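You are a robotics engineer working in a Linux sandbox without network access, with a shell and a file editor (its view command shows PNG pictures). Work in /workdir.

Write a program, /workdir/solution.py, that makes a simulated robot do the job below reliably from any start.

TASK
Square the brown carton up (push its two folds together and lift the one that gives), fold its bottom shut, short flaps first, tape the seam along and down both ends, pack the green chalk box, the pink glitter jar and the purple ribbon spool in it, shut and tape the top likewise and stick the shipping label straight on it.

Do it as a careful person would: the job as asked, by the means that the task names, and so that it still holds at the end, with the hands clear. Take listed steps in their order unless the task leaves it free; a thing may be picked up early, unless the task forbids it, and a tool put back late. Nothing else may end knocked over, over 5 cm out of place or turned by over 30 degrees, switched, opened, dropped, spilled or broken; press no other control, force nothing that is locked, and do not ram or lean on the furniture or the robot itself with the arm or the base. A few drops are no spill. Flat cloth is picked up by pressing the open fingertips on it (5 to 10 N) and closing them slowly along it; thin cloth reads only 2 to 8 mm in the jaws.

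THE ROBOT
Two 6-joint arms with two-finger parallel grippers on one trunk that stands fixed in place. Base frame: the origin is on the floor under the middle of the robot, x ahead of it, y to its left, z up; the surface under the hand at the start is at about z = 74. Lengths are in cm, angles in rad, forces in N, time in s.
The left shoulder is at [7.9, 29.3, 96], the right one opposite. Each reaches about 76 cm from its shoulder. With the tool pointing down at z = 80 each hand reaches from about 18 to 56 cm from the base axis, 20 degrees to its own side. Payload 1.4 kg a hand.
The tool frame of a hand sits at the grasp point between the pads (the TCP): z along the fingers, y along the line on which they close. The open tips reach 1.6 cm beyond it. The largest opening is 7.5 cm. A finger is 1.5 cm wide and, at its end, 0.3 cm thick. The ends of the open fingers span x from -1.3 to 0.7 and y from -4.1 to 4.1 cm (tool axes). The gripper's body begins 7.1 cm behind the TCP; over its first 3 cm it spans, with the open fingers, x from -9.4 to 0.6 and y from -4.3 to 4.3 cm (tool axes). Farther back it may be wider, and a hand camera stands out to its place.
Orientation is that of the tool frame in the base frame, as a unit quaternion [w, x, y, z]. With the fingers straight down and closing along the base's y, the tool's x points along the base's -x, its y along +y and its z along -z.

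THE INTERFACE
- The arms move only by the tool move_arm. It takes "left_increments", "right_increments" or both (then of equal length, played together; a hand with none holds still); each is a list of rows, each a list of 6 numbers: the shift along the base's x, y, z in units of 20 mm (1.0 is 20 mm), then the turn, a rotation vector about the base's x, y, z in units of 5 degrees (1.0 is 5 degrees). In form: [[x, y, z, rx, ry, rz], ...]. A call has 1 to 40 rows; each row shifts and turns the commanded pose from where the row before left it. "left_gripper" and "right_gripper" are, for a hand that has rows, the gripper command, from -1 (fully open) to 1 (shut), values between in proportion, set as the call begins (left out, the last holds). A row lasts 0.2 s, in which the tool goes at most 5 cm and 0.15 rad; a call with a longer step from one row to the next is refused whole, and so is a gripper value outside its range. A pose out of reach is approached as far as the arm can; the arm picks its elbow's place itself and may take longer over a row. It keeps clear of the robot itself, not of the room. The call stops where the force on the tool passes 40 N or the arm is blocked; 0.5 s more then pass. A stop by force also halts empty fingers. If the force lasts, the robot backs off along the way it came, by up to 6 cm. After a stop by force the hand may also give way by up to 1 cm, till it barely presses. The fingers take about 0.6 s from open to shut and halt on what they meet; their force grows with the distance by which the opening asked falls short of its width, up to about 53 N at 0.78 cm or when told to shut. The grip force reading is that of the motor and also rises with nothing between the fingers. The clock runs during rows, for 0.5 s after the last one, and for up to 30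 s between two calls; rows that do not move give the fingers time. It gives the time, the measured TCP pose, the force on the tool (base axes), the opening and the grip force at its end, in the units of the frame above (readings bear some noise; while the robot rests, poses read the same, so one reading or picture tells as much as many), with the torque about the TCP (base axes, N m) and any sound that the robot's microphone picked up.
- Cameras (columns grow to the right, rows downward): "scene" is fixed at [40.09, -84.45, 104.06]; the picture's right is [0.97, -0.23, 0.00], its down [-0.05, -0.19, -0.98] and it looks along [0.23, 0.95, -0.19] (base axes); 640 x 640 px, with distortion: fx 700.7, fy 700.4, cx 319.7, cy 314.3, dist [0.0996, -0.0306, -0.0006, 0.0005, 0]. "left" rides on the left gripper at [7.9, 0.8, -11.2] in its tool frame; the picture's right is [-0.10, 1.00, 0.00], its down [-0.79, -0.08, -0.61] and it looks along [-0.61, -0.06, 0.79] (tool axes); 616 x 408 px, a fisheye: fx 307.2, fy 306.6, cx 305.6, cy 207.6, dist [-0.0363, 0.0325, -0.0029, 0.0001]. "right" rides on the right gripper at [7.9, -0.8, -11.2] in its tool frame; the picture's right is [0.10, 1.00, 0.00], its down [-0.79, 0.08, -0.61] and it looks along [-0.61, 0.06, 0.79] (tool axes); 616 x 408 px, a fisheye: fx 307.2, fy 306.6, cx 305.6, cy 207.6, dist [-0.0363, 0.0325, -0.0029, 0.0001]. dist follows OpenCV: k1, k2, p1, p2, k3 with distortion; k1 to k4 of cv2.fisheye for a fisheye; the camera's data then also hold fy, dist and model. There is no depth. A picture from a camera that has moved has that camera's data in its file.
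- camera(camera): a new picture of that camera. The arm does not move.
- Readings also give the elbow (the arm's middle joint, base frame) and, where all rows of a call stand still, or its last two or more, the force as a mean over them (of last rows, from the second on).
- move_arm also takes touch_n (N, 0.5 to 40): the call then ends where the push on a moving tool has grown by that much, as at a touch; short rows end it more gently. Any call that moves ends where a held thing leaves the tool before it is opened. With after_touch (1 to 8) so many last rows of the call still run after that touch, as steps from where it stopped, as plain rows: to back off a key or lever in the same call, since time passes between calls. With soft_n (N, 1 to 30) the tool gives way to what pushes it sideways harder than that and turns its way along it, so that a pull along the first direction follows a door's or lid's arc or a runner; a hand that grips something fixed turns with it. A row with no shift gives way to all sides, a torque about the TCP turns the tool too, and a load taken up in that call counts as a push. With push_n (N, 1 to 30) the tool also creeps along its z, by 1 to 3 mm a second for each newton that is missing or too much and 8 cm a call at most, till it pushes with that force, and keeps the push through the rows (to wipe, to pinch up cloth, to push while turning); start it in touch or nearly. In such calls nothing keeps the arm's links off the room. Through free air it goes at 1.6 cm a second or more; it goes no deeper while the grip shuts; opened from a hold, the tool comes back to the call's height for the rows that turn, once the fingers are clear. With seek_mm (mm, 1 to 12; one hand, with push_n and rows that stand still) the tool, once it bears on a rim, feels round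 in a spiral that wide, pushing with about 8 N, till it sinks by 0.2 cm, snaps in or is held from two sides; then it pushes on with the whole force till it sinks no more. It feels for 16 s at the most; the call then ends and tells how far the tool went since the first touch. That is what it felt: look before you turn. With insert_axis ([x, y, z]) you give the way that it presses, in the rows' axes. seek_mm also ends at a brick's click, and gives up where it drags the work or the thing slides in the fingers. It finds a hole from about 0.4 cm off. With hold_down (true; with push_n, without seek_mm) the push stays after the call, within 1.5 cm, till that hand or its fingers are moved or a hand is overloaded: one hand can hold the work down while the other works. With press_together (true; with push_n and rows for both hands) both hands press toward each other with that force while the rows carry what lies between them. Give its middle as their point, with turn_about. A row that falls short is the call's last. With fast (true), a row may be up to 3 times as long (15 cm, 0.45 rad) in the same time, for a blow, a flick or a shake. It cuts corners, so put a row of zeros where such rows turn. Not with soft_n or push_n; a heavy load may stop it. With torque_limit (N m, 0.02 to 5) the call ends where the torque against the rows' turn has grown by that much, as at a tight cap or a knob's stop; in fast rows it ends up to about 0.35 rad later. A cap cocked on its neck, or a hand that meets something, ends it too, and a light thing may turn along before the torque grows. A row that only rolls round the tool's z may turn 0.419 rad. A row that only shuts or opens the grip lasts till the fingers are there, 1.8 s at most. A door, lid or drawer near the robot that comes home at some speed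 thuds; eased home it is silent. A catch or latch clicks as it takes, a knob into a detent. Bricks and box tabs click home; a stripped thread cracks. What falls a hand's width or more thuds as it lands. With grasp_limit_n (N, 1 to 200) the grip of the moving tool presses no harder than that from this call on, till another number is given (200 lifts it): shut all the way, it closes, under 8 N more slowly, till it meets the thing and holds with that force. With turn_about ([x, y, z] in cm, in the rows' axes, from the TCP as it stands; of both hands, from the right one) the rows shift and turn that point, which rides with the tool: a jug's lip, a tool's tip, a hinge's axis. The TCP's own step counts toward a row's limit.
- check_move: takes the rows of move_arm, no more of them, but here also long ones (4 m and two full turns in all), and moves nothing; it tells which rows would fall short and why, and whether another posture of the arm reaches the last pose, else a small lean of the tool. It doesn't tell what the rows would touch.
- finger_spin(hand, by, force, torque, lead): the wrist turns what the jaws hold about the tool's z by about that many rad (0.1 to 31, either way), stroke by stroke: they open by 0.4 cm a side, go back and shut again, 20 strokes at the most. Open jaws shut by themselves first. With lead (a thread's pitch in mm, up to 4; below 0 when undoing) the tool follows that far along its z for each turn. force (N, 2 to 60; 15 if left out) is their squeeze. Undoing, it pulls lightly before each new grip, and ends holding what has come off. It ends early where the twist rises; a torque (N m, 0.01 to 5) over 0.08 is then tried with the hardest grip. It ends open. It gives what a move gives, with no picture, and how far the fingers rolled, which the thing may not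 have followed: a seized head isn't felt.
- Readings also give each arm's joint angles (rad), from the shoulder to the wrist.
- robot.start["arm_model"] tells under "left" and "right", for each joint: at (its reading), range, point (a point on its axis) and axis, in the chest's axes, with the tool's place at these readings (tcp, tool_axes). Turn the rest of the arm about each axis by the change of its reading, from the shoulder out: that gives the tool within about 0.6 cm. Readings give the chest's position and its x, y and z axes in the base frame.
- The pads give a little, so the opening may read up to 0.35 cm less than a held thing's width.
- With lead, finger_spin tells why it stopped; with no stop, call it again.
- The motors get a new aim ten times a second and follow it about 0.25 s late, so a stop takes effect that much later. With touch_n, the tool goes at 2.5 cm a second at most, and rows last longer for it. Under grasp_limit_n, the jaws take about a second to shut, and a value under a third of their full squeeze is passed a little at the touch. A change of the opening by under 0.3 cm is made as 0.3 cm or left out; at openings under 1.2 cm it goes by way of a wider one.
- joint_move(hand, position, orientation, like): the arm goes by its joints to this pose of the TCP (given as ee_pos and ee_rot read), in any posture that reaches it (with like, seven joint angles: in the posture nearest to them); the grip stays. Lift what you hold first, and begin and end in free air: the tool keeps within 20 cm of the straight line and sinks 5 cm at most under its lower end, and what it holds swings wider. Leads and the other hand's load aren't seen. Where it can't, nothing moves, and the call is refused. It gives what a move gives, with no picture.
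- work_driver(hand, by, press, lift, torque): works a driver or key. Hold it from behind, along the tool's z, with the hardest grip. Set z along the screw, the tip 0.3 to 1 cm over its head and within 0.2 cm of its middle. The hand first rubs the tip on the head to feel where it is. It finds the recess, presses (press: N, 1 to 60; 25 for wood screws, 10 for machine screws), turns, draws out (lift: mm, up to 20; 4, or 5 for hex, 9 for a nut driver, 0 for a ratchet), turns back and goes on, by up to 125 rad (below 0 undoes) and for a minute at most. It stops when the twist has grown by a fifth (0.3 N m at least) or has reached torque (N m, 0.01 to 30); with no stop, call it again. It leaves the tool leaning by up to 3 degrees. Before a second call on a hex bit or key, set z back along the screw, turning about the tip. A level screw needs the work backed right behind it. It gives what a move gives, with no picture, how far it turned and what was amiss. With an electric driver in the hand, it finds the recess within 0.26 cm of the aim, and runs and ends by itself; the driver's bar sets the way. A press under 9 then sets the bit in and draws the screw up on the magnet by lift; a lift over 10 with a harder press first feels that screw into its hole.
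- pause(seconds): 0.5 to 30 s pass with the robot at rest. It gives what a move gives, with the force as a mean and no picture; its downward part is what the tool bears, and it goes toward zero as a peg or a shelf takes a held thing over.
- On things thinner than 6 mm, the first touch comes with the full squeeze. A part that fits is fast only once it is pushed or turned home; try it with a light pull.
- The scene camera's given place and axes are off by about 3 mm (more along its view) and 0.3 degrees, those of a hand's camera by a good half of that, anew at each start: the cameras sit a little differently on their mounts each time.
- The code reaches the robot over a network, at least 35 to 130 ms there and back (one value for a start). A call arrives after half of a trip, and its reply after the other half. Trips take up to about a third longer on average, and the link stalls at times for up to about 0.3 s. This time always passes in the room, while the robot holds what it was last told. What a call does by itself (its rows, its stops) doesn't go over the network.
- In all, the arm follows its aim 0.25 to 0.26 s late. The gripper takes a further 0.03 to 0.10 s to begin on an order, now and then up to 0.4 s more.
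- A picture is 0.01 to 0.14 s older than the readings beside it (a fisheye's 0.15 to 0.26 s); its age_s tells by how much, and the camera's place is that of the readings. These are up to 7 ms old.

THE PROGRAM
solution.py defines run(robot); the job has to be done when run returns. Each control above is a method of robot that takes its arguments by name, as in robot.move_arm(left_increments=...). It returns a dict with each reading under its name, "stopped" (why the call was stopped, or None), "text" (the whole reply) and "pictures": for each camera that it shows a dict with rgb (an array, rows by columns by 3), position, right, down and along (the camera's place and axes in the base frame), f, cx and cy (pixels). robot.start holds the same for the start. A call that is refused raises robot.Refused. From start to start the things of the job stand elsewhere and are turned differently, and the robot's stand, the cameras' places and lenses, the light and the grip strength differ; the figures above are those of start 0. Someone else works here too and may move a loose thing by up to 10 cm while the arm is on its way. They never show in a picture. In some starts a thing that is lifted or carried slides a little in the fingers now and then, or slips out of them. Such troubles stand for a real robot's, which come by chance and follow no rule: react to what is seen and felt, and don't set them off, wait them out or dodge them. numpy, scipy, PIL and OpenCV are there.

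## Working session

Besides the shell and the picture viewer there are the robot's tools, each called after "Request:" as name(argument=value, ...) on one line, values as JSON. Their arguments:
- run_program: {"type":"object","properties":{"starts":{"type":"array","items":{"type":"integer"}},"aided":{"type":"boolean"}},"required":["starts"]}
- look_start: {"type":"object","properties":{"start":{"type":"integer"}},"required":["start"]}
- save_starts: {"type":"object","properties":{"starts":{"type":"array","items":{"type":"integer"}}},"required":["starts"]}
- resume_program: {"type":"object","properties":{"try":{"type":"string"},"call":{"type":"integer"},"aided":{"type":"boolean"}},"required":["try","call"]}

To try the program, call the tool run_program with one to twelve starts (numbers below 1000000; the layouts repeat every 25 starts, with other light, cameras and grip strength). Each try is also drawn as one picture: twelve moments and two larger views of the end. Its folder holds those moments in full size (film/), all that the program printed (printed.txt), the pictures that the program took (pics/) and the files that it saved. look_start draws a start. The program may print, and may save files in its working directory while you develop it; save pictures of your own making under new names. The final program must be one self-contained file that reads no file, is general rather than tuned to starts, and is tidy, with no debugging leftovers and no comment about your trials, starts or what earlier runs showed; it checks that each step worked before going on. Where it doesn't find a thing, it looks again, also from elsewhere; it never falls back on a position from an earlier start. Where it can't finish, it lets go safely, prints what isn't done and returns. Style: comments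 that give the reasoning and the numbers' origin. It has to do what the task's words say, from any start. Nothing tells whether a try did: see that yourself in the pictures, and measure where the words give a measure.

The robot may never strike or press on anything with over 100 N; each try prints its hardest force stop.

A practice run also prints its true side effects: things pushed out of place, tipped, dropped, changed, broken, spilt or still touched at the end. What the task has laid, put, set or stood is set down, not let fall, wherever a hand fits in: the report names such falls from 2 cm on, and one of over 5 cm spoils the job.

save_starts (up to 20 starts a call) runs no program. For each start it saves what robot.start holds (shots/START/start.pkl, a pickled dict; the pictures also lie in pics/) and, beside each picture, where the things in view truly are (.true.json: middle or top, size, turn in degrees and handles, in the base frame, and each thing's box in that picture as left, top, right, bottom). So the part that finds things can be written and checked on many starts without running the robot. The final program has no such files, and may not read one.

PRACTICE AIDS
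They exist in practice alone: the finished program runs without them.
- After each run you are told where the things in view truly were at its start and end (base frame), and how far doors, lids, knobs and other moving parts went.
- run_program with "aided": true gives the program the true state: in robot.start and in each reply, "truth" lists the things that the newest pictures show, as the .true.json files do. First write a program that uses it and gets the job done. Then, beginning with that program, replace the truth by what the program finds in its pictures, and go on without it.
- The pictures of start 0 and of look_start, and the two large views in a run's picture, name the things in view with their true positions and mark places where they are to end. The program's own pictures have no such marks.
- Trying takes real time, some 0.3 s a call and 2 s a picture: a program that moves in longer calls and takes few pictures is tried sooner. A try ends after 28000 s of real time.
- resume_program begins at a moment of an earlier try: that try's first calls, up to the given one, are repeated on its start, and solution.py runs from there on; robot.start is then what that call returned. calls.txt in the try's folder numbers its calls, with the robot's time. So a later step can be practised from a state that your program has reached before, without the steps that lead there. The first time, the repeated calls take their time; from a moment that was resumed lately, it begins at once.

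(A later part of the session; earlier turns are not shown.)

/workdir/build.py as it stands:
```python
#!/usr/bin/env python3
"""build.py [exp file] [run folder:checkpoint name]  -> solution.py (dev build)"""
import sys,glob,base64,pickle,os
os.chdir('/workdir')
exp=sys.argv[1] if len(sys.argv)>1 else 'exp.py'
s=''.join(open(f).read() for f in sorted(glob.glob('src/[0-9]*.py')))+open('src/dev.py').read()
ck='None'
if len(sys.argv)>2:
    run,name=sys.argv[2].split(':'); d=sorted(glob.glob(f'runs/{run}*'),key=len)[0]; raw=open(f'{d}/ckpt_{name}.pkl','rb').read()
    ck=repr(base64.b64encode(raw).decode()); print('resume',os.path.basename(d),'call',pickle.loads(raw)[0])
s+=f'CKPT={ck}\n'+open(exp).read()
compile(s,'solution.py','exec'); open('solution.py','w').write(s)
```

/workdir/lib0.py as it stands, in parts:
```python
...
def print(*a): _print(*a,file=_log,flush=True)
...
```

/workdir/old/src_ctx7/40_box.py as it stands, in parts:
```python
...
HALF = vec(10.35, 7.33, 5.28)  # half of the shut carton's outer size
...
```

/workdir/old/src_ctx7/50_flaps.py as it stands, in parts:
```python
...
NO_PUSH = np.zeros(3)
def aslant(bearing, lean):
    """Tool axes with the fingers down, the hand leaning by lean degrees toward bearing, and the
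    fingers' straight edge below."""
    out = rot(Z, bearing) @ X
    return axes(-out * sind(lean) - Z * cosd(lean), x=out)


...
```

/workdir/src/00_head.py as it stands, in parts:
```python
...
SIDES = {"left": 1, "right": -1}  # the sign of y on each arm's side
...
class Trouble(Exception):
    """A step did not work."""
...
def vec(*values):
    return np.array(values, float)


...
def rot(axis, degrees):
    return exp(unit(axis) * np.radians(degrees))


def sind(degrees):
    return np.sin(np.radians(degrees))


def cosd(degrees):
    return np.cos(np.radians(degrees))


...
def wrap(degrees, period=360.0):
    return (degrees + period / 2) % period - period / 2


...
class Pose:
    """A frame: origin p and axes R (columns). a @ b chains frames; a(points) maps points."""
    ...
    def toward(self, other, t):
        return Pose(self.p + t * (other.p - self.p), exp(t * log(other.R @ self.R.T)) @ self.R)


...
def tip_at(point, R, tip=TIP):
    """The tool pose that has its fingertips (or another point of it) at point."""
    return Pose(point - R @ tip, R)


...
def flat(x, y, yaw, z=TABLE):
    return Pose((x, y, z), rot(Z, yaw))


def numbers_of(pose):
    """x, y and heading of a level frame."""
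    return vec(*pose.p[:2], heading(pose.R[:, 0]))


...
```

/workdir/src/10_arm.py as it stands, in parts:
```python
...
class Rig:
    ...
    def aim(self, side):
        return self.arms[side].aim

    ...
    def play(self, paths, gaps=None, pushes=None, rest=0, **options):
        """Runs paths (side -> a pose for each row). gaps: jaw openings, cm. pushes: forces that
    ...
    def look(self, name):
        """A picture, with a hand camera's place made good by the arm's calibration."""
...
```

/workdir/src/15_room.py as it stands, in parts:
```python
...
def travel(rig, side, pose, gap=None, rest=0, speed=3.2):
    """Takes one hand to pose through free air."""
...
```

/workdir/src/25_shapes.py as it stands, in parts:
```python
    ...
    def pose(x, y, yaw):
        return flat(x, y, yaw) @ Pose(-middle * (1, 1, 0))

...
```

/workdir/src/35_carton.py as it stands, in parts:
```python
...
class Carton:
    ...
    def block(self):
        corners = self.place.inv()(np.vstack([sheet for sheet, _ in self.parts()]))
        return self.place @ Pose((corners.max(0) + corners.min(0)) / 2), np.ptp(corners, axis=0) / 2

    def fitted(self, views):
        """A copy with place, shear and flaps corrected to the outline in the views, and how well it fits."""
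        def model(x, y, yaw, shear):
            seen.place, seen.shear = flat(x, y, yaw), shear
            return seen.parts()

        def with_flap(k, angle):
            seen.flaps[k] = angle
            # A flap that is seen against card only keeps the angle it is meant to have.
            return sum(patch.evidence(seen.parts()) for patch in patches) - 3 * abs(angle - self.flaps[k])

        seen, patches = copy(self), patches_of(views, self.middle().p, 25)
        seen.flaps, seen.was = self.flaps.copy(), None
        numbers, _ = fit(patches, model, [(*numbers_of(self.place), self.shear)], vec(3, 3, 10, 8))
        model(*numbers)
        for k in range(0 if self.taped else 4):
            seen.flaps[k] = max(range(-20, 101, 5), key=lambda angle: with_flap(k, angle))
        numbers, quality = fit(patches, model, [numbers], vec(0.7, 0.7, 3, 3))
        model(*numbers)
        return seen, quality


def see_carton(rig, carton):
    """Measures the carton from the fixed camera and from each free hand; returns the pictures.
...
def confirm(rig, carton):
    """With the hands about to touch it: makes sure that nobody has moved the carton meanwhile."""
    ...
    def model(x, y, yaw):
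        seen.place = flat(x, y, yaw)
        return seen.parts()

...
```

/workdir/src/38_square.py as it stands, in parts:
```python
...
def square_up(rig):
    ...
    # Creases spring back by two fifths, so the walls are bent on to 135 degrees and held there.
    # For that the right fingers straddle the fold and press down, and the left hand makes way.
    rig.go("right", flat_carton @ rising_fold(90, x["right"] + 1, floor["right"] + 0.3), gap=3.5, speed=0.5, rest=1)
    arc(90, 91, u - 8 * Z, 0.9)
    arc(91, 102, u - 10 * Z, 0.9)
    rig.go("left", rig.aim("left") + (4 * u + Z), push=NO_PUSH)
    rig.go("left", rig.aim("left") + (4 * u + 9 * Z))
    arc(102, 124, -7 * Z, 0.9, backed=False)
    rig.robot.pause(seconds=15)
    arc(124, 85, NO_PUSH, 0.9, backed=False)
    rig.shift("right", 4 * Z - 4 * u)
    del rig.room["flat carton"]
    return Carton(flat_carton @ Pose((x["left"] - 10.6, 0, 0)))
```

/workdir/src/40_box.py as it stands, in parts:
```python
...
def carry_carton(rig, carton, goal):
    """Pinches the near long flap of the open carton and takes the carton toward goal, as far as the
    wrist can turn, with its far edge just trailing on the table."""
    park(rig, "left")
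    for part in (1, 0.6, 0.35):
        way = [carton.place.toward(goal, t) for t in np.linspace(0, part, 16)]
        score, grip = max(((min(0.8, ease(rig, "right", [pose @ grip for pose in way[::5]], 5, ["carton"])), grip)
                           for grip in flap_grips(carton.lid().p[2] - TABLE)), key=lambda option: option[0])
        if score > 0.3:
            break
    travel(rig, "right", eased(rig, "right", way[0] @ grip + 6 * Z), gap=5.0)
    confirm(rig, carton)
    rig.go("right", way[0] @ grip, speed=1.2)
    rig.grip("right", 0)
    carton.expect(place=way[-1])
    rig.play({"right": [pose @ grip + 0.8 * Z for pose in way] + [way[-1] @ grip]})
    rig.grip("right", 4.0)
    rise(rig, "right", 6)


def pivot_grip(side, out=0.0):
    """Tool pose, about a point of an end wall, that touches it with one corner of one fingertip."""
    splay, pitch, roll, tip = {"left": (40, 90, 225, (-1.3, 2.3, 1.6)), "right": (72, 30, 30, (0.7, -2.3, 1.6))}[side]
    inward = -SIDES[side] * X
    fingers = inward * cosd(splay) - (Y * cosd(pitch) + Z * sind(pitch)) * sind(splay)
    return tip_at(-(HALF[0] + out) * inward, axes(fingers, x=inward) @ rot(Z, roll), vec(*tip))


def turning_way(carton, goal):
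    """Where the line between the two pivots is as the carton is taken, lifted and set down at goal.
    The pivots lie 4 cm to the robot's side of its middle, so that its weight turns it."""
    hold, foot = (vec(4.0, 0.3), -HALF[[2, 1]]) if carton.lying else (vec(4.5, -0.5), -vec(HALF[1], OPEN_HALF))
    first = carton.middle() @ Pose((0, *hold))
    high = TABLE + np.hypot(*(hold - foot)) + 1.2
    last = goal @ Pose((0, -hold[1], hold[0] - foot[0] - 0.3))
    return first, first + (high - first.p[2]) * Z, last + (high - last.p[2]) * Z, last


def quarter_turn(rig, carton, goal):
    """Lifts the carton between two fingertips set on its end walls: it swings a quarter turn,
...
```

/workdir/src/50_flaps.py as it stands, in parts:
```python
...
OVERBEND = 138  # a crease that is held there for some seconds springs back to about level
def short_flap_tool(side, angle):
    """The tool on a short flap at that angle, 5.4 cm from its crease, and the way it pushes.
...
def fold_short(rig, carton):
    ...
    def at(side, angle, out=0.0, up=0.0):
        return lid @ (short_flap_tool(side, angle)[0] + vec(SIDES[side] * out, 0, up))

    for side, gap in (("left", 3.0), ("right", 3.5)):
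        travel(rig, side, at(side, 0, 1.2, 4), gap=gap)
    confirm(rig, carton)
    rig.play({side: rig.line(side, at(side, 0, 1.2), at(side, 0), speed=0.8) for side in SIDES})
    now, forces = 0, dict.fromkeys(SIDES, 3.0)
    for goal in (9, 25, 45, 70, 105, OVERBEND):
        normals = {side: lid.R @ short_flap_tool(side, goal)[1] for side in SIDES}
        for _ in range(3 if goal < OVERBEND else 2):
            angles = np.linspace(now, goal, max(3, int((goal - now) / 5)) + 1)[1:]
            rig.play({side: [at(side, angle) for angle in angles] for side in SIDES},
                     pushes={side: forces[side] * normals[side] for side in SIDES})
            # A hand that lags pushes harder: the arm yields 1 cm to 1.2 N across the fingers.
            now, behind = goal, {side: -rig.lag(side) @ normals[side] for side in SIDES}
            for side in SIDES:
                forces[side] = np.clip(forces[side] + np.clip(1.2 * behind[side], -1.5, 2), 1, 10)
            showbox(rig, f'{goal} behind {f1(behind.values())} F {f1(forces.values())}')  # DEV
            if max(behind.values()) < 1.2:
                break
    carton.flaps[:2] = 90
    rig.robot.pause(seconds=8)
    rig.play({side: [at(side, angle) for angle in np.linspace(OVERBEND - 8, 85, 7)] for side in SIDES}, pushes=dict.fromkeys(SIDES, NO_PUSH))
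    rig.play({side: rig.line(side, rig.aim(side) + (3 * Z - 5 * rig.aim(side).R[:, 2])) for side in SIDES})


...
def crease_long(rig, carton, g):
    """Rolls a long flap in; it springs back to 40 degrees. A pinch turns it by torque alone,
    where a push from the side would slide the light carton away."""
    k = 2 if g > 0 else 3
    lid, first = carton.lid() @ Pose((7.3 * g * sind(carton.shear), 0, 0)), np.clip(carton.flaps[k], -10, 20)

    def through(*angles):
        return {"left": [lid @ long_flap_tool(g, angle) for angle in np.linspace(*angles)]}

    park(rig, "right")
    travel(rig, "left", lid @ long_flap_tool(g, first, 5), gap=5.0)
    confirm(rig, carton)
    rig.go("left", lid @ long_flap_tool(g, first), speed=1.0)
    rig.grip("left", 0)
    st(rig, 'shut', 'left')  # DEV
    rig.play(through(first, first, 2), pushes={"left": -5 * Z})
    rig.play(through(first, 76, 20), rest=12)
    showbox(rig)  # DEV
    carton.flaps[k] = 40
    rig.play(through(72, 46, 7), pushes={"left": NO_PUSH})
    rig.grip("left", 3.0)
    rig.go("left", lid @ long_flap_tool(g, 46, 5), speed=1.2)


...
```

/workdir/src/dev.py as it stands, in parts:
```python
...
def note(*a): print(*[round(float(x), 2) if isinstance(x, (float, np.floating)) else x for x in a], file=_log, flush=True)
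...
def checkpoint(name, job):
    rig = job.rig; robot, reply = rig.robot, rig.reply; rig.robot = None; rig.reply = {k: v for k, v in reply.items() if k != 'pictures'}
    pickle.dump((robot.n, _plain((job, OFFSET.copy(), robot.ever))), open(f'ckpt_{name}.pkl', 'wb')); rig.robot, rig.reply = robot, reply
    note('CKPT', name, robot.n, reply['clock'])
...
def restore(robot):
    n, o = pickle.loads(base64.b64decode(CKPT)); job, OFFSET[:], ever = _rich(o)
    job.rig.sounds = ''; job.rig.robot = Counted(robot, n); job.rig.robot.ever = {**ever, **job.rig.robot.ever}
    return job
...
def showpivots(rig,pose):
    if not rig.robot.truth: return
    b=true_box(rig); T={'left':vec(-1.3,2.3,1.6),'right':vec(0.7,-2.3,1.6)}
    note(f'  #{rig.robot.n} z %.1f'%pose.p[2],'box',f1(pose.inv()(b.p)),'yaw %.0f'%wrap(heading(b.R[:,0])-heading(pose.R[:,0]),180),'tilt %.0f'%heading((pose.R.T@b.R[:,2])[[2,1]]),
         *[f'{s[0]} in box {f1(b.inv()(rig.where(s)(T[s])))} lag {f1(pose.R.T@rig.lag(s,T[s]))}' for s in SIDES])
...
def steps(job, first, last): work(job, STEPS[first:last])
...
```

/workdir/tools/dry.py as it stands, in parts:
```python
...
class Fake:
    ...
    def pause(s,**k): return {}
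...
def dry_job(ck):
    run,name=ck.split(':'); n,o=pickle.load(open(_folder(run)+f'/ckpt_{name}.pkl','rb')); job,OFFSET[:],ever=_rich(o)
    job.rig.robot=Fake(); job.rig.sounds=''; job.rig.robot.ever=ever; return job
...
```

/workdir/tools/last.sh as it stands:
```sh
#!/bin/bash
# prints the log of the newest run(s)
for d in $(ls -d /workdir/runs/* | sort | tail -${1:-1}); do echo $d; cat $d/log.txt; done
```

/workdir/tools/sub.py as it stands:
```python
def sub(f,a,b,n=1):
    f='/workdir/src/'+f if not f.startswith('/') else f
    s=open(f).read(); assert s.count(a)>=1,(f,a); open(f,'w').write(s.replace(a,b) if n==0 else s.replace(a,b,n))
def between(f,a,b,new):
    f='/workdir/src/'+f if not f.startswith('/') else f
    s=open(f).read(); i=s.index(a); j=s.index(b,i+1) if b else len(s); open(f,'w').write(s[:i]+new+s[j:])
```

```bash
cd /workdir && tools/last.sh; cat src/60_tape.py
```

```text
/workdir/runs/085_start3
  confirm [0.  0.3 1.5] 0.96 0.95
  #203 SEE 45.8 -13.4 136.7 S sh 16 (5 5 0 -5) q 0.95 | err 0.1 0.3 0.0 2 wall 73.1 B 1,2,1,-7 T 0,-,0,0
  confirm [-0.   0.2  0.7] 0.97 0.97
  #207 touch box 45.5 -13.3 86.1 yaw 138 z (0 0 -10) wall 73.4 B 1,2,1,-7 T 0,0,-,0
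  #208 9 behind -0.2 -0.2 F 2.7 2.8 lagy 0.4 0.1 box 45.4 -13.3 86.1 yaw 138 z (0 0 -10) wall 76.4 B 10,12,0,-7 T 0,0,-,0
  #209 25 behind 0.2 0.9 F 2.9 3.9 lagy 0.5 -0.0 box 45.7 -13.6 86.1 yaw 138 z (0 0 -10) wall 79.5 B 16,18,0,-7 T 0,0,-,1
  #210 45 behind 0.6 1.0 F 3.6 5.1 lagy 0.1 -0.3 box 45.7 -13.7 86.1 yaw 138 z (0 0 -10) wall 79.7 B 24,36,-2,-7 T 0,0,-,1
  #211 70 behind 1.7 0.6 F 5.6 5.8 lagy 0.1 0.1 box 47.1 -14.8 86.1 yaw 140 z (0 0 -10) wall 93.3 B 25,72,-2,-7 T 0,0,0,-
  #212 70 behind 1.7 0.6 F 7.6 6.4 lagy 0.1 0.1 box 47.1 -14.8 86.1 yaw 140 z (0 0 -10) wall 93.3 B 26,73,-2,-7 T 0,0,0,-
  #213 70 behind 1.8 0.5 F 9.6 7.0 lagy 0.1 0.2 box 47.1 -14.8 86.1 yaw 140 z (0 0 -10) wall 93.3 B 26,73,-3,-7 T 0,0,0,-
  ERR 214 left [-0.026, 0.138, 0.104, 0.134] fold_v
  #214 105 behind 5.6 1.6 F 10.0 8.9 lagy 1.0 -2.3 box 49.2 -14.8 86.1 yaw 152 z (0 0 -10) wall 93.3 B 29,78,-4,-7 T -,0,1,-8
  STOP 215 stopped in row 3 (left hand): the arm was blocked (hand on something outside); the commanded pose is now the measured one
CRASH Halted('stopped in row 3 (left hand): the arm was blocked (hand on something outside); the commanded pose is now the measured one')
TROUBLE stopped in row 3 (left hand): the arm was blocked (hand on something outside); the commanded pose is now the measured one ['fold_v:rig.play({side: [at(side, angle) for ang']


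# ---------------------------------------------------------------- the tape gun
# Frame: origin on the table under the pressure roller as the gun lies on its side plate,
# x from the handle to the head, y toward the blade and the roll.

ROLLER, MIDPLANE, HANDLE = 1.2, 2.9, 2.2  # the roller's radius, the middle plane's height, the handle's width
GUN_WEIGHT, GUN_MIDDLE = 3.5, vec(-12, 5, MIDPLANE)
GUN_BALLS = np.array([(0, 0, z, 1.4) for z in (-1.6, 0, 1.6)] + [(-3, 1.5, z, 1.8) for z in (-1.2, 1.2)]
                     + [(-10.5 + 2.8 * cosd(t), 6.2 + 2.8 * sind(t), 0, 2.9) for t in range(0, 360, 45)]
                     + [(x, 3.35, 0, 1.9) for x in np.arange(-28.5, -14, 2.5)]) + (0, 0, MIDPLANE, 0)


def on_handle(x, camera_to_head):
    return Pose((x, 3.35, MIDPLANE - 0.4), axes(vec(sind(10), 0, -cosd(10)), y=-Y if camera_to_head else Y))


# Only the second grip lets the wrist lead the gun along the seam, and only the first reaches it at home.
CARRY_GRIP, WORK_GRIP = on_handle(-23, False), on_handle(-19, True)


def burden(rig, grip):
    """Tells the right arm that it bears the gun in this grip, or (None) nothing."""
    arm = rig.arms["right"]
    arm.weight, arm.held, arm.push_at = 0.0, np.zeros((0, 4)), TIP
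    arm.holds = grip and ("gun", grip)
    if grip:
        arm.weight, arm.weight_at = GUN_WEIGHT, grip.inv()(GUN_MIDDLE)
        arm.held, arm.push_at = placed(grip.inv(), GUN_BALLS), grip.inv()(MIDPLANE * Z)


def take_gun(rig, grip):
    find(rig, "gun", "right")
    gun, _ = close_in(rig, "right", "gun", lambda gun: grip, 6.0, hover=7)
    rig.go("right", gun @ grip + 3 * Z)
    rig.settle("right")
    rig.go("right", gun @ grip, speed=0.7)
    rig.grip("right", 0, grasp_limit_n=200)
    st(rig, 'gun', 'right')  # DEV
    if abs(rig.gap("right") - HANDLE) > 0.4:
        raise Trouble("missed the gun's handle")
    burden(rig, grip)
    del rig.room["gun"]
    rig.shift("right", 5 * Z, speed=1.0)
    showgun(rig, grip)  # DEV


def lay_gun(rig, place):
    grip = rig.arms["right"].holds[1]
    travel(rig, "right", place @ grip + 4 * Z, speed=2.2)
    rig.settle("right")
    showgun(rig, grip)  # DEV
    rig.go("right", place @ grip, speed=0.6)
    burden(rig, None)
    rig.grip("right", 6.0)
    put(rig, "gun", place)
    rise(rig, "right", 7)


def move_gun(rig, place):
    for _ in range(3):
        if alike(rig.things["gun"], place, 2.5, 8):
            return
        take_gun(rig, CARRY_GRIP)
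        lay_gun(rig, place)
        find(rig, "gun", "right")
    raise Trouble("the gun does not come to lie where it should")


def gun_tool(x, z, lean):
    """The tool, in the carton's top frame, with the roller at (x, z) and the handle leaning lean
    degrees the way it goes."""
    along, toward_blade = vec(-sind(lean), 0, -cosd(lean)), vec(-cosd(lean), 0, sind(lean))
    return Pose((x, 0, z), np.column_stack([along, toward_blade, np.cross(along, toward_blade)])) @ Pose(-MIDPLANE * Z) @ WORK_GRIP


AT_WALL = HALF[0] + ROLLER
TAIL = -4.1  # where the strip ends on each end wall: short of the other seam's strip
BRACE = tip_at(vec(6, -5.6, 0), aslant(-60, 68), EDGE)  # beside the gun's way, on the far flap


def tape_seam(rig, carton):
    """Rolls one strip up the right end, along the seam and down the left end, where the blade cuts
    it. The left hand holds the flaps down, then the carton against the roller's push."""
    top, arm = carton.top(), rig.arms["right"]

    def roll(x, z, lean, ahead, down, rest=0):
        held = vec(0, 0, rig.arms["left"].push[2]) - 0.6 * ahead * top.R[:, 0]
        rig.play({"right": rig.line("right", top @ gun_tool(x, z, lean), speed=0.5, spin=0.05), "left": [rig.aim("left")]},
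                 pushes={"right": top.R @ vec(ahead, 0, -down), "left": held}, rest=rest)
        at = top.inv()(rig.where("right")(arm.push_at))
        note(f'#{rig.robot.n}', f1((x, z, lean, ahead, down)), 'at', f1(at), 'box', f1((top.inv() @ true_box(rig)).p[:2]), rig.reply.get('heard', ''), flapstr(rig.robot.truth)[10:24])  # DEV
        return at

    def lay(x, z, lean, ahead, down, rest=0):
        """The tape sticks only under some 3 N, and then it is heard to rip off the roll."""
        rig.sounds = ""
        for harder in (1, 1.2, 1.4):
            if np.linalg.norm(roll(x, z, lean, harder * ahead, harder * down, rest) - (x, 0, z)) > 2:
                raise Trouble("the roller is off its way")
            if "snap" in rig.sounds:
                raise Trouble("the tape has torn")
            if "rip" in rig.sounds:
                return
            rest = 2
        raise Trouble("the tape does not stick")

    travel(rig, "right", top @ gun_tool(-15, TAIL, -10), speed=2.2)
    hold_shut(rig, carton)
    roll(-AT_WALL - 0.9, TAIL, -10, 0, 0)
    rig.settle("right", point=arm.push_at)
    showgun(rig, WORK_GRIP)  # DEV
    roll(-AT_WALL, TAIL, -10, 0, 0)
    lay(-AT_WALL, TAIL, -10, 5, 0, rest=2)
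    lay(-AT_WALL, -0.9, -10, 5, 0)
    # Over the edge the roller springs forward, 1.2 cm for each newton; it goes on from where it has got to.
    for z in np.arange(-0.5, 2.5, 0.4):
        x = roll(-AT_WALL + max(0, z), z, -10, 2.8, 0)[0]
        if x > -9.0:  # the long flaps begin 0.7 cm short of the wall
            break
    arm.aim, arm.push = top @ gun_tool(x, ROLLER - 0.2, -10), -5 * Z
    lay(-4, ROLLER - 0.3, -10, 0.3, 5.5)
    carton.flaps[:] = 90
    rig.play({"left": [rig.aim("left")] * 2}, pushes={"left": NO_PUSH})
    rig.go("left", rig.aim("left") + (3 * Z + 2 * top.R[:, 0]), speed=1)
    rig.go("left", top @ BRACE + 3 * Z, top @ BRACE + 1.5 * Z, gap=0)
    rig.go("left", top @ BRACE, speed=0.5)
    rig.play({"left": [top @ BRACE] * 3}, pushes={"left": -9.5 * Z})
    lay(2, ROLLER - 0.3, 20, 0.3, 5.5)
    lay(9.3, ROLLER - 0.3, 55, 0.3, 5.5)
    for x in np.arange(9.8, 14, 0.5):
        if roll(x, ROLLER - 0.3, 55, 0.3, 4.5)[2] < -0.3:
            break
    roll(AT_WALL, -1.8, 55, -3, 0.5)
    roll(AT_WALL, -1.9, 55, -5, 0)
    lay(AT_WALL, TAIL, 55, -5, 0)
    # Raising the handle by some 20 degrees brings the blade onto the tape.
    roll(AT_WALL, TAIL, 27, -3.5, 0)
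    roll(AT_WALL, TAIL, 27, 0, 0)
    roll(AT_WALL + 3, TAIL, 27, 0, 0)
    rig.go("right", top @ gun_tool(AT_WALL + 4, 3, 27), speed=1)
    rig.play({"left": [rig.aim("left")] * 2}, pushes={"left": NO_PUSH})
    rig.shift("left", 5 * Z)
    rig.room["carton"] = carton.block()
```

```bash
cd /workdir && sed -n '/===== 6/,$p' runs/082_start16/log.txt | cut -c1-175 | head -42; echo; sed -n '/===== 6/,/===== 7/p' runs/082_start13/log.txt | cut -c1-175
```

```text
===== 6 turn it over
  confirm [ 0.2 -0.7 -0.3] 0.97 0.95
  #307 z 85.6 box 0.4 -4.6 0.5 yaw 1 tilt 180 l in box 10.1 -4.2 0.9 lag 0.4 -0.3 -0.4 r in box -10.6 -4.5 0.8 lag -0.2 -0.3 -0.3
  ERR 308 left [-0.006, -0.003, -0.041, -0.129] carry
  #308 z 85.6 box 0.4 -4.6 0.5 yaw 1 tilt 180 l in box 10.1 -3.9 1.0 lag 0.5 -0.6 -0.5 r in box -10.6 -4.6 0.8 lag -0.2 -0.2 -0.3
  #309 z 91.8 box 0.1 -1.8 -5.1 yaw -5 tilt 92 l in box 10.1 -4.6 1.7 lag 0.6 -0.8 -1.4 r in box -10.6 -4.3 0.4 lag 0.0 -0.4 0.0
  ERR 310 left [-0.002, -0.03, -0.014, -0.143] carry
  #310 z 91.8 box 0.1 -1.5 -4.8 yaw -4 tilt 91 l in box 10.2 -4.5 1.8 lag 0.7 -0.5 -1.3 r in box -10.5 -4.2 0.3 lag 0.1 -0.4 0.4
  ERR 311 left [0.001, 0.016, -0.013, -0.135] carry
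  #311 z 85.5 box -0.2 -1.6 -4.2 yaw -5 tilt 90 l in box 10.3 -4.4 2.0 lag 0.2 -0.5 0.2 r in box -10.4 -4.3 0.3 lag -0.5 -0.4 0.1
  #312 z 85.5 box -0.1 -1.6 -4.2 yaw -5 tilt 90 l in box 10.1 -4.1 2.0 lag 0.2 -0.4 -0.1 r in box -10.4 -4.2 0.3 lag -0.4 -0.4 0.0
  #318 SEE 49.4 -11.8 132.1 L sh -4 (0 0 5 0) q 0.94 | err 0.3 -0.1 0.0 0 wall 87.3 B 90,-,90,90 T 0,0,1,1
  confirm [-0.  -0.6 -0. ] 0.97 0.95
  #322 z 81.6 box 0.4 -4.1 -0.3 yaw 0 tilt 90 l in box 9.9 -0.1 4.0 lag 0.3 -0.1 -0.2 r in box -10.7 -0.0 4.0 lag -0.2 -0.2 -0.2
  ERR 323 left [0.002, -0.01, -0.043, -0.132] carry
  #323 z 81.6 box 0.4 -4.2 -0.3 yaw -0 tilt 90 l in box 10.0 0.0 3.8 lag 0.4 -0.4 -0.3 r in box -10.8 0.0 4.0 lag -0.2 -0.1 -0.3
  #324 z 87.2 box 0.7 -4.2 -1.6 yaw -0 tilt 75 l in box 10.0 0.2 3.8 lag 0.7 -0.6 -1.2 r in box -10.7 0.0 3.9 lag 0.1 -0.4 -0.1
  #325 z 87.2 box 0.4 -4.2 -1.5 yaw -1 tilt 72 l in box 10.0 0.2 3.9 lag 0.5 -0.7 -0.7 r in box -10.7 0.0 3.9 lag -0.1 -0.2 -0.1
  ERR 326 left [0.008, -0.0, -0.013, -0.148] carry
  #326 z 83.0 box 0.6 -4.2 -0.8 yaw -0 tilt 83 l in box 10.0 0.1 3.7 lag 0.5 -0.6 -0.7 r in box -10.8 0.0 3.9 lag -0.1 -0.3 -0.0
  #327 z 83.0 box 0.5 -4.0 -1.6 yaw -0 tilt 90 l in box 10.0 -1.0 3.8 lag 0.5 -0.3 -0.7 r in box -10.6 -1.3 3.7 lag -0.0 -0.3 -0.3
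  #333 SEE 49.3 -11.4 135.8 L sh -4 (0 0 5 0) q 0.94 | err 0.4 -0.1 0.0 1 wall 87.3 B 90,-,90,90 T 1,0,1,1
  confirm [ 0.1 -0.7 -0.9] 0.97 0.95
  #337 z 81.6 box 0.5 -4.1 -0.3 yaw 1 tilt 90 l in box 9.9 0.1 3.6 lag 0.4 -0.4 -0.4 r in box -10.7 0.1 4.1 lag -0.2 -0.1 -0.4
  ERR 338 left [0.001, -0.011, -0.037, -0.145] carry
  #338 z 81.6 box 0.5 -4.1 -0.3 yaw 0 tilt 90 l in box 10.0 0.2 3.5 lag 0.5 -0.5 -0.5 r in box -10.7 0.2 4.1 lag -0.1 -0.0 -0.5
  #339 z 87.2 box 0.5 -4.3 -1.7 yaw -0 tilt 74 l in box 10.0 0.2 3.6 lag 0.5 -0.8 -1.3 r in box -10.7 0.2 4.0 lag -0.1 -0.3 -0.4
  #340 z 87.2 box 0.5 -4.2 -1.4 yaw -1 tilt 73 l in box 10.0 0.3 3.5 lag 0.5 -0.9 -1.0 r in box -10.7 0.2 4.0 lag -0.1 -0.2 -0.2
  ERR 341 left [0.01, -0.007, -0.01, -0.151] carry
  #341 z 83.0 box 0.6 -4.2 -0.8 yaw 0 tilt 83 l in box 10.0 0.2 3.5 lag 0.5 -0.7 -1.0 r in box -10.7 0.2 4.1 lag -0.1 -0.2 -0.2
  #342 z 83.0 box 0.6 -4.1 -1.6 yaw 2 tilt 90 l in box 9.9 -0.9 3.4 lag 0.4 -0.5 -0.8 r in box -10.7 -1.3 4.2 lag -0.1 -0.2 -0.4
  #348 SEE 49.3 -11.3 138.4 L sh -4 (0 0 5 0) q 0.95 | err 0.5 -0.1 0.0 0 wall 87.3 B 90,-,90,90 T 1,0,1,1
  confirm [ 0.1 -0.6 -2.6] 0.96 0.95
  #352 z 81.6 box 0.5 -4.1 -0.3 yaw 0 tilt 90 l in box 9.9 0.3 3.6 lag 0.3 -0.4 -0.5 r in box -10.7 0.2 4.1 lag -0.2 -0.1 -0.5
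  ERR 353 left [0.0, -0.016, -0.035, -0.141] carry
  #353 z 81.6 box 0.5 -4.1 -0.3 yaw -0 tilt 90 l in box 10.0 0.3 3.5 lag 0.4 -0.6 -0.6 r in box -10.7 0.2 4.1 lag -0.2 -0.0 -0.5
  #354 z 87.2 box 0.5 -4.3 -1.6 yaw -0 tilt 75 l in box 10.0 0.4 3.6 lag 0.5 -0.8 -1.4 r in box -10.7 0.2 4.0 lag -0.1 -0.4 -0.5
  STOP 355 stopped in row 3 (left hand): the arm was blocked (hand on something outside); the commanded pose is now the measured one
TROUBLE stopped in row 3 (left hand): the arm was blocked (hand on something outside); the commanded pose is now the measured one ['quarter_turn:carry(over, 0.8)', 'carry:rig.
  #369 SEE 48.2 -12.7 139.2 L sh -3 (0 0 5 0) q 0.92 | err 0.6 -0.2 0.0 1 wall 87.3 B 90,90,90,- T 1,0,1,1
  confirm [ 0.2 -0.5 -2.7] 0.96 0.95
  #373 z 81.6 box 0.5 -4.2 -0.3 yaw 1 tilt 90 l in box 9.8 -0.0 3.8 lag 0.2 -0.1 -0.3 r in box -10.7 -0.1 4.6 lag -0.2 0.1 -0.1

===== 6 turn it over
  confirm [ 0.  -0.1  0.1] 0.97 0.96
  #255 z 85.6 box 0.1 -4.5 0.5 yaw 1 tilt 180 l in box 10.4 -4.3 1.1 lag 0.4 -0.0 -0.6 r in box -10.3 -4.9 0.6 lag -0.2 0.2 -0.1
  ERR 256 left [-0.007, -0.014, -0.038, -0.128] carry
  #256 z 85.6 box 0.1 -4.5 0.6 yaw 1 tilt 180 l in box 10.4 -4.1 1.2 lag 0.4 -0.3 -0.7 r in box -10.3 -5.0 0.7 lag -0.2 0.2 -0.1
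  #257 z 91.8 box -0.6 -1.1 -6.1 yaw -2 tilt 99 l in box 10.3 -6.6 0.1 lag 0.6 -0.4 -1.4 r in box -10.2 -4.7 0.1 lag 0.1 0.0 0.1
  ERR 258 left [-0.005, -0.009, -0.042, -0.126] carry
  #258 z 91.8 box -0.8 -0.8 -5.8 yaw -2 tilt 97 l in box 10.4 -6.5 0.2 lag 0.6 -0.1 -1.4 r in box -10.2 -4.5 0.0 lag 0.1 0.1 0.5
  ERR 259 left [-0.005, 0.004, -0.01, -0.127] carry
  #259 z 85.5 box -0.4 -0.3 -4.1 yaw -1 tilt 90 l in box 10.5 -4.2 0.3 lag 0.0 -0.2 -0.0 r in box -10.3 -4.6 -0.0 lag -0.6 -0.1 0.6
  #260 z 85.5 box -0.1 -0.3 -4.2 yaw -1 tilt 90 l in box 10.4 -3.7 0.5 lag 0.2 -0.1 -0.5 r in box -10.2 -4.4 0.1 lag -0.3 0.0 0.2
  #266 SEE 48.7 -9.8 134.7 L sh -1 (0 0 10 0) q 0.94 | err 0.3 -0.0 0.0 1 wall 89.2 B 90,-,90,90 T 0,0,0,1
  confirm [-0.1 -0.1  0.2] 0.93 0.92
  #270 z 81.6 box 0.1 -4.0 -0.3 yaw 1 tilt 90 l in box 10.3 0.4 3.7 lag 0.3 -0.1 -0.7 r in box -10.3 -0.1 4.5 lag -0.2 0.2 -0.2
  #271 z 81.6 box 0.1 -4.0 -0.3 yaw 1 tilt 90 l in box 10.4 0.5 3.5 lag 0.4 -0.3 -0.8 r in box -10.3 -0.0 4.5 lag -0.2 0.2 -0.2
  #272 z 87.2 box 0.3 -4.1 -1.7 yaw 0 tilt 72 l in box 10.3 0.5 3.7 lag 0.6 -0.3 -1.4 r in box -10.3 -0.0 4.3 lag 0.0 -0.0 -0.1
  #273 z 87.2 box 0.3 -3.9 -1.4 yaw 1 tilt 72 l in box 10.3 0.5 3.7 lag 0.5 -0.1 -1.3 r in box -10.4 0.0 4.2 lag 0.0 -0.1 0.3
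  ERR 274 left [-0.005, -0.013, -0.011, -0.145] carry
  #274 z 83.0 box 0.4 -4.2 -0.6 yaw 2 tilt 83 l in box 10.4 0.5 3.6 lag 0.6 -0.3 -1.1 r in box -10.4 0.1 4.4 lag -0.0 -0.1 0.3
  #275 z 83.0 box 0.4 -3.9 -1.6 yaw 3 tilt 90 l in box 10.3 -0.6 3.0 lag 0.5 -0.2 -1.1 r in box -10.3 -1.6 4.5 lag -0.1 0.0 0.0
  #281 SEE 49.2 -8.3 139.5 L sh -2 (0 0 5 0) q 0.93 | err 0.2 0.0 0.0 1 wall 89.1 B 90,-,90,90 T 1,0,0,1
  confirm [ 0.1 -0.2 -0.9] 0.91 0.9
  #285 z 81.6 box 0.1 -4.0 -0.3 yaw 1 tilt 90 l in box 10.3 0.5 3.8 lag 0.3 -0.0 -0.8 r in box -10.3 0.0 4.3 lag -0.3 0.1 -0.3
  ERR 286 left [-0.008, -0.028, -0.03, -0.136] carry
  #286 z 81.6 box 0.1 -4.0 -0.3 yaw 1 tilt 90 l in box 10.4 0.5 3.5 lag 0.3 -0.2 -0.8 r in box -10.3 0.0 4.3 lag -0.3 0.2 -0.3
  #287 z 87.2 box -0.3 0.2 -5.5 yaw -4 tilt -1 l in box 10.2 0.1 5.4 lag 0.5 -0.5 -1.5 r in box -10.3 -0.7 3.9 lag 0.0 0.1 -0.3
  ERR 288 left [-0.006, -0.043, -0.009, -0.135] carry
  #288 z 87.2 box -0.4 0.3 -5.4 yaw -4 tilt -0 l in box 10.3 0.1 5.5 lag 0.4 -0.2 -1.2 r in box -10.2 -0.9 4.0 lag 0.0 0.0 -0.2
  #289 z 83.0 box -1.4 0.3 -3.8 yaw -4 tilt -0 l in box 10.4 0.3 5.2 lag -1.1 -0.2 1.5 r in box -10.1 -0.9 3.9 lag -1.5 0.1 0.2
  #290 z 83.0 box -1.4 0.2 -3.8 yaw -4 tilt -0 l in box 10.4 0.4 5.1 lag -1.0 -0.1 1.4 r in box -10.0 -0.8 3.9 lag -1.4 0.1 0.2
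  #296 SEE 47.4 -12.3 131.7 S sh -3 (0 0 0 0) q 0.94 | err 0.1 0.0 -0.0 1 wall 89.1 B 90,90,90,90 T 2,0,0,1
CKPT 7 296 641.5
===== 7 pack it
```

```bash
cd /workdir && cat > /tmp/ed.py <<'E'
exec(open('/workdir/tools/sub.py').read())
f='src/50_flaps.py'
between(f,'def short_flap_tool','def fold_short','''def short_flap_tool(side, angle):
    """The tool on a short flap at that angle, 5.4 cm from its crease, and the way it pushes. The
    fingers straddle the flap and one pad pushes: on anything slipperier the tube slides askew."""
    inward = -SIDES[side] * X
    along, normal = inward * sind(angle) + Z * cosd(angle), inward * cosd(angle) - Z * sind(angle)
    point = -10.17 * inward - 0.4 * Z + 5.4 * along - 0.2 * normal
    if side == "right":
        return tip_at(point, aslant(95, np.interp(angle, (90, 150), (25, 22))), vec(0.2, -1.75, 1.6)), normal
    # The left hand has to lean toward its shoulder, so it rolls to keep its flank off the wall.
    R = aslant(0, np.interp(angle, (0, 45, 105, 150), (40, 36, 34, 25))) @ rot(Z, np.interp(angle, (45, 120), (90, 20)))
    return tip_at(point, R, vec(0.2, 1.5, 1.6)), normal


''')
E
cat tools/sub.py; python3 - <<'E'
exec(open('/workdir/tools/dry.py').read())
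R = aslant(0, 40) @ rot(Z, 90); print([(g,(R@vec(0.2,g*1.5,1.6))) for g in (1,-1)], R)
E
```

```text
def sub(f,a,b,n=1):
    f='/workdir/src/'+f if not f.startswith('/') else f
    s=open(f).read(); assert s.count(a)>=1,(f,a); open(f,'w').write(s.replace(a,b) if n==0 else s.replace(a,b,n))
def between(f,a,b,new):
    f='/workdir/src/'+f if not f.startswith('/') else f
    s=open(f).read(); i=s.index(a); j=s.index(b,i+1) if b else len(s); open(f,'w').write(s[:i]+new+s[j:])
[(1, array([-2.2, -0.2, -0.3])), (-1, array([ 0.1, -0.2, -2.2]))] [[ 0.  -0.8 -0.6]
 [-1.  -0.   0. ]
 [-0.   0.6 -0.8]]
```

```bash
cd /workdir && sed -i "s#src/50_flaps.py#50_flaps.py#; s#vec(0.2, 1.5, 1.6)#vec(0.2, -1.5, 1.6)#" /tmp/ed.py && cat >> /tmp/ed.py <<'E'
sub(f,'''            if max(behind.values()) < 1.2:
                break
    carton.flaps[:2] = 90
    rig.robot.pause(seconds=8)
    rig.play({side: [at(side, angle) for angle in np.linspace(OVERBEND - 8, 85, 7)] for side in SIDES}, pushes=dict.fromkeys(SIDES, NO_PUSH))
''','''            if max(behind.values()) < 1.1:
                break
        if max(behind.values()) > 1.6:
            break  # a flap has caught; the next look shows what is left to do
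    else:
        carton.flaps[:2] = 90
        rig.robot.pause(seconds=8)
    back = np.linspace(now - 8, 85 if now == OVERBEND else -8, 7)
    rig.play({side: [at(side, angle) for angle in back] for side in SIDES}, pushes=dict.fromkeys(SIDES, NO_PUSH))
''')
sub(f,'for _ in range(3 if goal < OVERBEND else 2):','for _ in range(3):')
sub(f,'(9, 25, 45, 70, 105, OVERBEND)','(9, 25, 40, 55, 75, 105, OVERBEND)')
sub(f,'''-1.5, 2), 1, 10)''','''-1.5, 2), 1, 8.5)''')
sub(f,'pushes={"left": -5 * Z})','pushes={"left": -3.8 * Z})')
sub('38_square.py','pause(seconds=15)','pause(seconds=30)')
sub('35_carton.py','''        model(*numbers)
        for k in range(0 if''','''        if not self.lying:
            numbers[2] = 100 + wrap(numbers[2] - 100, 180)  # standing, it looks the same from both sides
        model(*numbers)
        for k in range(0 if''')
E
python3 /tmp/ed.py; cat > exp.py <<'E'
def experiment(robot):
    job=restore(robot); rig=job.rig; carton=job.carton
    quarter_turn(rig, carton, job.works[0] @ Pose(-3 * Y)); see_carton(rig, carton); checkpoint('lying', job)
    first, high, over, last = turning_way(carton, job.works[0])
    def carry(pose, speed, squeeze=6.0, rest=0, twist={}, tag=''):
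        ends = {side: pose @ Pose(R=rot(X,twist.get(side,0))) @ pivot_grip(side, -0.3) for side in SIDES}
        count = int(np.linalg.norm(ends["left"].p - rig.aim("left").p) / speed) + 3
        rig.play({side: [rig.aim(side).toward(ends[side], (k + 1) / count) for k in range(count)] for side in SIDES},
                 pushes={side: -g * squeeze * pose.R[:, 0] for side, g in SIDES.items()}, rest=rest)
        note(tag); showpivots(rig, pose)
    for side in SIDES: travel(rig, side, first @ pivot_grip(side, 3), gap=4.0)
    confirm(rig, carton)
    carry(first, 0.5, 0); carry(first, 0.5)
    for t in (0.25,0.5,0.75,1): carry(first.toward(high,t),0.4,rest=2)
    rig.look('scene'); rig.look('left'); rig.look('right')
    carry(high,0.4,twist={'left':15},tag='left +15'); carry(high,0.4,tag='back')
    carry(high,0.4,twist={'right':15},tag='right +15'); carry(high,0.4,tag='back')
    for s in (5,4,3,2): carry(high,0.4,s,rest=2,tag=f'sq {s}')
E
./build.py exp.py 082_start16:6
```

```text
resume 082_start16 call 303
```

Request:
resume_program(try="082_start16", call=303, aided=true)

```text
start 16: the program ran to its end; ended at 686 s after 35 calls; force stops 0; side effects: prize carton right is still touched; prize carton left top is still touched; picture: runs/086_start16/film.png
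truly, at the start (base frame, cm): brown carton middle [49.1, -18.8, 74.2], turned -25.0 degrees; green chalk box middle [47.6, 6.9, 75.2], turned 154.0 degrees; brown carton inside top [47.2, -22.9, 81.3], turned -25.0 degrees; pink glitter jar middle [42.6, 19.6, 75.8], turned 144.0 degrees; purple ribbon spool middle [60.7, -4.2, 75.4], turned 5.0 degrees; shipping label middle [57.7, 25.9, 81.5], turned -99.0 degrees; brown carton left bottom flap middle [42.9, -25.0, 74.8], turned to 0.0 degrees (shut 90.0, open 0.0); brown carton left wall middle [46.4, -17.5, 74.8], turned to 2.0 degrees (shut 90.0, open 0.0); brown carton front bottom flap middle [45.5, -26.6, 74.2], turned to 0.0 degrees (shut 90.0, open 0.0); brown carton left top flap middle [49.9, -10.1, 74.8], turned to 0.0 degrees (shut 90.0, open 0.0); brown carton front top flap middle [52.8, -11.0, 74.2], turned to 0.0 degrees (shut 90.0, open 0.0); brown carton back bottom flap middle [58.1, -32.6, 75.1], turned to 0.0 degrees (shut 90.0, open 0.0); brown carton back wall middle [61.8, -24.8, 75.1], turned to 178.0 degrees (shut 90.0, open 0.0); label feeder middle [60.9, 25.3, 77.7], turned -99.0 degrees; brown carton back top flap middle [65.5, -16.9, 75.1], turned to 0.0 degrees (shut 90.0, open 0.0)
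truly, at the end (base frame, cm): brown carton middle [53.4, -11.3, 80.9], turned -52.0 degrees; green chalk box middle [39.4, 31.1, 75.2], turned 80.0 degrees; pink glitter jar middle [42.6, 19.6, 75.8], turned 144.0 degrees; purple ribbon spool middle [49.7, 37.4, 75.4], turned -130.0 degrees; shipping label middle [57.7, 25.9, 81.5], turned -99.0 degrees; brown carton right top flap middle [53.1, -22.6, 90.9], turned to -0.0 degrees (shut 90.0, open 0.0); brown carton left top flap middle [40.9, -6.9, 87.2], turned to 2.9 degrees (shut 90.0, open 0.0); brown carton right wall middle [54.0, -23.8, 82.8], turned to 87.3 degrees (shut 90.0, open 0.0); brown carton left wall middle [41.8, -8.0, 79.1], turned to 87.3 degrees (shut 90.0, open 0.0); brown carton right bottom flap middle [52.3, -21.8, 77.6], turned to 89.9 degrees (shut 90.0, open 0.0); brown carton left bottom flap middle [44.6, -11.3, 75.2], turned to 89.9 degrees (shut 90.0, open 0.0); brown carton back top flap middle [41.5, -19.2, 89.5], turned to 1.1 degrees (shut 90.0, open 0.0); brown carton front top flap middle [52.4, -10.0, 89.4], turned to 0.6 degrees (shut 90.0, open 0.0); brown carton back wall middle [42.4, -20.5, 81.0], turned to 92.7 degrees (shut 90.0, open 0.0); brown carton back bottom flap middle [45.8, -19.1, 76.1], turned to 90.0 degrees (shut 90.0, open 0.0); brown carton front bottom flap middle [51.1, -14.2, 76.0], turned to 90.2 degrees (shut 90.0, open 0.0)
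truly, parts that move: brown carton left bottom flap turns from 90 (shut) to 0 (open) degrees: 0 at the start, 0 to 150.2 on the way, 89.9 at the end; brown carton left wall turns from 90 (shut) to 0 (open) degrees: 2 at the start, 2 to 133.5 on the way, 87.3 at the end; brown carton front bottom flap turns from 90 (shut) to 0 (open) degrees: 0 at the start, -0.7 to 90.3 on the way, 90.2 at the end; brown carton left top flap turns from 90 (shut) to 0 (open) degrees: 0 at the start, 0 to 2.9 on the way, 2.9 at the end; brown carton front top flap turns from 90 (shut) to 0 (open) degrees: 0 at the start, 0 to 7.4 on the way, 0.6 at the end; brown carton back bottom flap turns from 90 (shut) to 0 (open) degrees: 0 at the start, -19 to 90.3 on the way, 90 at the end; brown carton back wall turns from 90 (shut) to 0 (open) degrees: 178 at the start, 46.5 to 178 on the way, 92.7 at the end; brown carton back top flap turns from 90 (shut) to 0 (open) degrees: 0 at the start, 0 to 1.4 on the way, 1.1 at the end
```

```bash
cd /workdir && tools/last.sh | sed -n '/CKPT/,$p' | grep -v '^$' | cut -c1-150; ls runs/086*/pics | tail -8
```

```text
CKPT lying 318 654.1
  confirm [ 0.  -0.6 -0.5] 0.97 0.95
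  #322 z 81.6 box 0.5 -4.1 -0.3 yaw 0 tilt 90 l in box 9.9 -0.0 3.9 lag 0.3 -0.2 -0.3 r in box -10.7 -0.0 4.0 lag -0.2 -0.2 -0.2
  ERR 323 left [-0.001, -0.008, -0.04, -0.141] carry
  #323 z 81.6 box 0.5 -4.1 -0.3 yaw 0 tilt 90 l in box 10.0 0.0 3.8 lag 0.5 -0.3 -0.3 r in box -10.7 0.0 4.0 lag -0.2 -0.1 -0.3
  #324 z 83.0 box 0.7 -4.2 -1.0 yaw -0 tilt 86 l in box 10.0 0.0 3.8 lag 0.7 -0.4 -1.1 r in box -10.7 0.0 4.0 lag 0.1 -0.2 -0.3
  #325 z 84.4 box 0.5 -4.3 -1.4 yaw 0 tilt 75 l in box 10.0 0.1 3.9 lag 0.4 -0.5 -0.9 r in box -10.8 0.0 3.9 lag -0.2 -0.5 0.2
  #326 z 85.8 box 0.6 -4.2 -1.8 yaw -0 tilt 72 l in box 10.0 0.2 3.9 lag 0.6 -0.4 -1.0 r in box -10.7 -0.0 3.9 lag -0.0 -0.4 -0.3
  #327 z 87.2 box 0.6 -4.2 -1.9 yaw -0 tilt 72 l in box 10.0 0.2 3.9 lag 0.6 -0.4 -1.1 r in box -10.7 0.0 3.9 lag -0.0 -0.4 -0.3
  ERR 331 left [0.002, -0.03, -0.014, -0.145] carry
left +15
  #331 z 87.2 box 0.5 -3.7 -2.7 yaw -1 tilt 56 l in box 10.0 0.2 3.9 lag 0.6 -0.4 -1.0 r in box -10.7 -0.1 3.8 lag -0.1 -0.4 -0.2
  ERR 332 left [0.006, 0.0, -0.032, -0.145] carry
back
  #332 z 87.2 box 0.6 -3.9 -1.8 yaw 1 tilt 70 l in box 10.0 0.2 3.8 lag 0.6 -0.2 -0.9 r in box -10.7 -0.0 3.9 lag -0.0 -0.4 -0.2
  ERR 333 left [0.005, -0.0, -0.031, -0.145] carry
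right +15
  #333 z 87.2 box 0.6 -4.0 -1.7 yaw 1 tilt 70 l in box 10.0 0.2 3.8 lag 0.6 -0.2 -0.9 r in box -10.7 0.1 3.9 lag -0.0 -0.3 0.0
  ERR 334 left [0.005, -0.0, -0.032, -0.142] carry
back
  #334 z 87.2 box 0.4 1.3 -4.6 yaw -4 tilt -21 l in box 10.0 0.8 4.5 lag 0.6 -0.2 -0.8 r in box -10.6 -0.8 4.2 lag 0.0 -0.3 -0.4
sq 5
  #335 z 87.2 box 0.4 -0.5 -4.8 yaw -4 tilt 3 l in box 10.0 0.6 4.5 lag 0.5 -0.3 -0.8 r in box -10.5 -0.6 4.0 lag 0.1 -0.2 -0.4
sq 4
  #336 z 87.2 box 0.4 -0.4 -4.9 yaw -4 tilt 2 l in box 10.0 0.6 4.6 lag 0.5 -0.3 -0.8 r in box -10.5 -0.6 4.0 lag 0.1 -0.1 -0.4
sq 3
  #337 z 87.2 box -0.4 -0.3 -6.3 yaw -4 tilt -1 l in box 9.7 0.8 7.5 lag 0.5 -0.3 -0.7 r in box -10.5 -0.6 4.0 lag 0.0 -0.1 -0.4
sq 2
  #338 z 87.2 box -0.5 -0.3 -6.3 yaw -5 tilt -1 l in box 9.7 0.9 7.5 lag 0.4 -0.3 -0.7 r in box -10.4 -0.6 4.0 lag 0.1 -0.1 -0.4
362_scene.json
362_scene.png
369_scene.json
369_scene.png
370_left.json
370_left.png
371_right.json
371_right.png
```

```bash
cd /workdir && cat > /tmp/ed.py <<'E'
exec(open('/workdir/tools/sub.py').read())
f='40_box.py'
sub(f,'''    """Tool pose, about a point of an end wall, that touches it with one corner of one fingertip."""''',
'''    """Tool pose, about a point of an end wall, that touches it with one corner of one fingertip;
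    the finger's edges stand off by some 20 degrees, or a crease would catch on them."""''')
sub(f,'(40, 90, 225,','(29, 90, 212,')
sub(f,'The pivots lie 4 cm to the robot\'s side of its middle, so that its weight turns it.','The pivots lie to the robot\'s side of its middle, so that its weight turns it.')
sub(f,'(vec(4.0, 0.3), -HALF[[2, 1]])','(vec(3.4, 0), -HALF[[2, 1]])')
sub(f,'pushes={side: -g * squeeze * pose.R[:, 0] for side','pushes={side: squeeze * (0.08 * Z - g * pose.R[:, 0]) for side')
sub(f,'''        if score > 0.3:
            break
''','''        if score > 0.3:
            break
    else:
        raise Trouble("the right hand cannot reach the carton's flap")
''')
E
python3 /tmp/ed.py; cat > /tmp/t1.py <<'E'
exec(open('/workdir/tools/dry.py').read())
job=dry_job('082_start16:6'); rig=job.rig; c=job.carton
DRY_IGNORE.clear(); DRY_IGNORE.add('carton')
for w in (job.works[0], flat(43,-8,137), flat(43,-18,134), flat(50,-19,140), flat(50,-7,140)):
    print(numbers_of(w)); c.place=w; c.lying=False; c.sealed=False; rig.room['carton']=c.block()
    confirm=lambda *a: None
    for k in (0,1):
        quarter_turn(rig,c,w@Pose(-3*Y*(1-k))); rig.room['carton']=c.block()
E
python3 /tmp/t1.py 2>&1 | cut -c1-150 | awk 'NR<60'
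```

```text
[ 46.5 -14.5 137. ]
[ 43.  -8. 137.]
  dry#27 quarter_turn:123  l m=0.37 stand=-0.0
  dry#29 carry:118  l m=0.39 stand=0.1
[ 43. -18. 134.]
[ 50. -19. 140.]
  dry#55 quarter_turn:123  r m=-0.01 
  dry#56 carry:118  r m=0.02 
  dry#59 carry:118  r m=0.03 
  dry#62 quarter_turn:132  r m=-0.21 
  dry#64 quarter_turn:123  r m=-0.01 
  dry#65 carry:118  r m=0.02 
  dry#71 quarter_turn:132  r m=-0.14 
[ 50.  -7. 140.]
  dry#73 quarter_turn:123  r m=0.02 
```

```bash
cd /workdir && cat > exp.py <<'E'
def experiment(robot):
    job=restore(robot); steps(job,6,7)
E
./build.py exp.py 082_start16:6
```

```text
resume 082_start16 call 303
```

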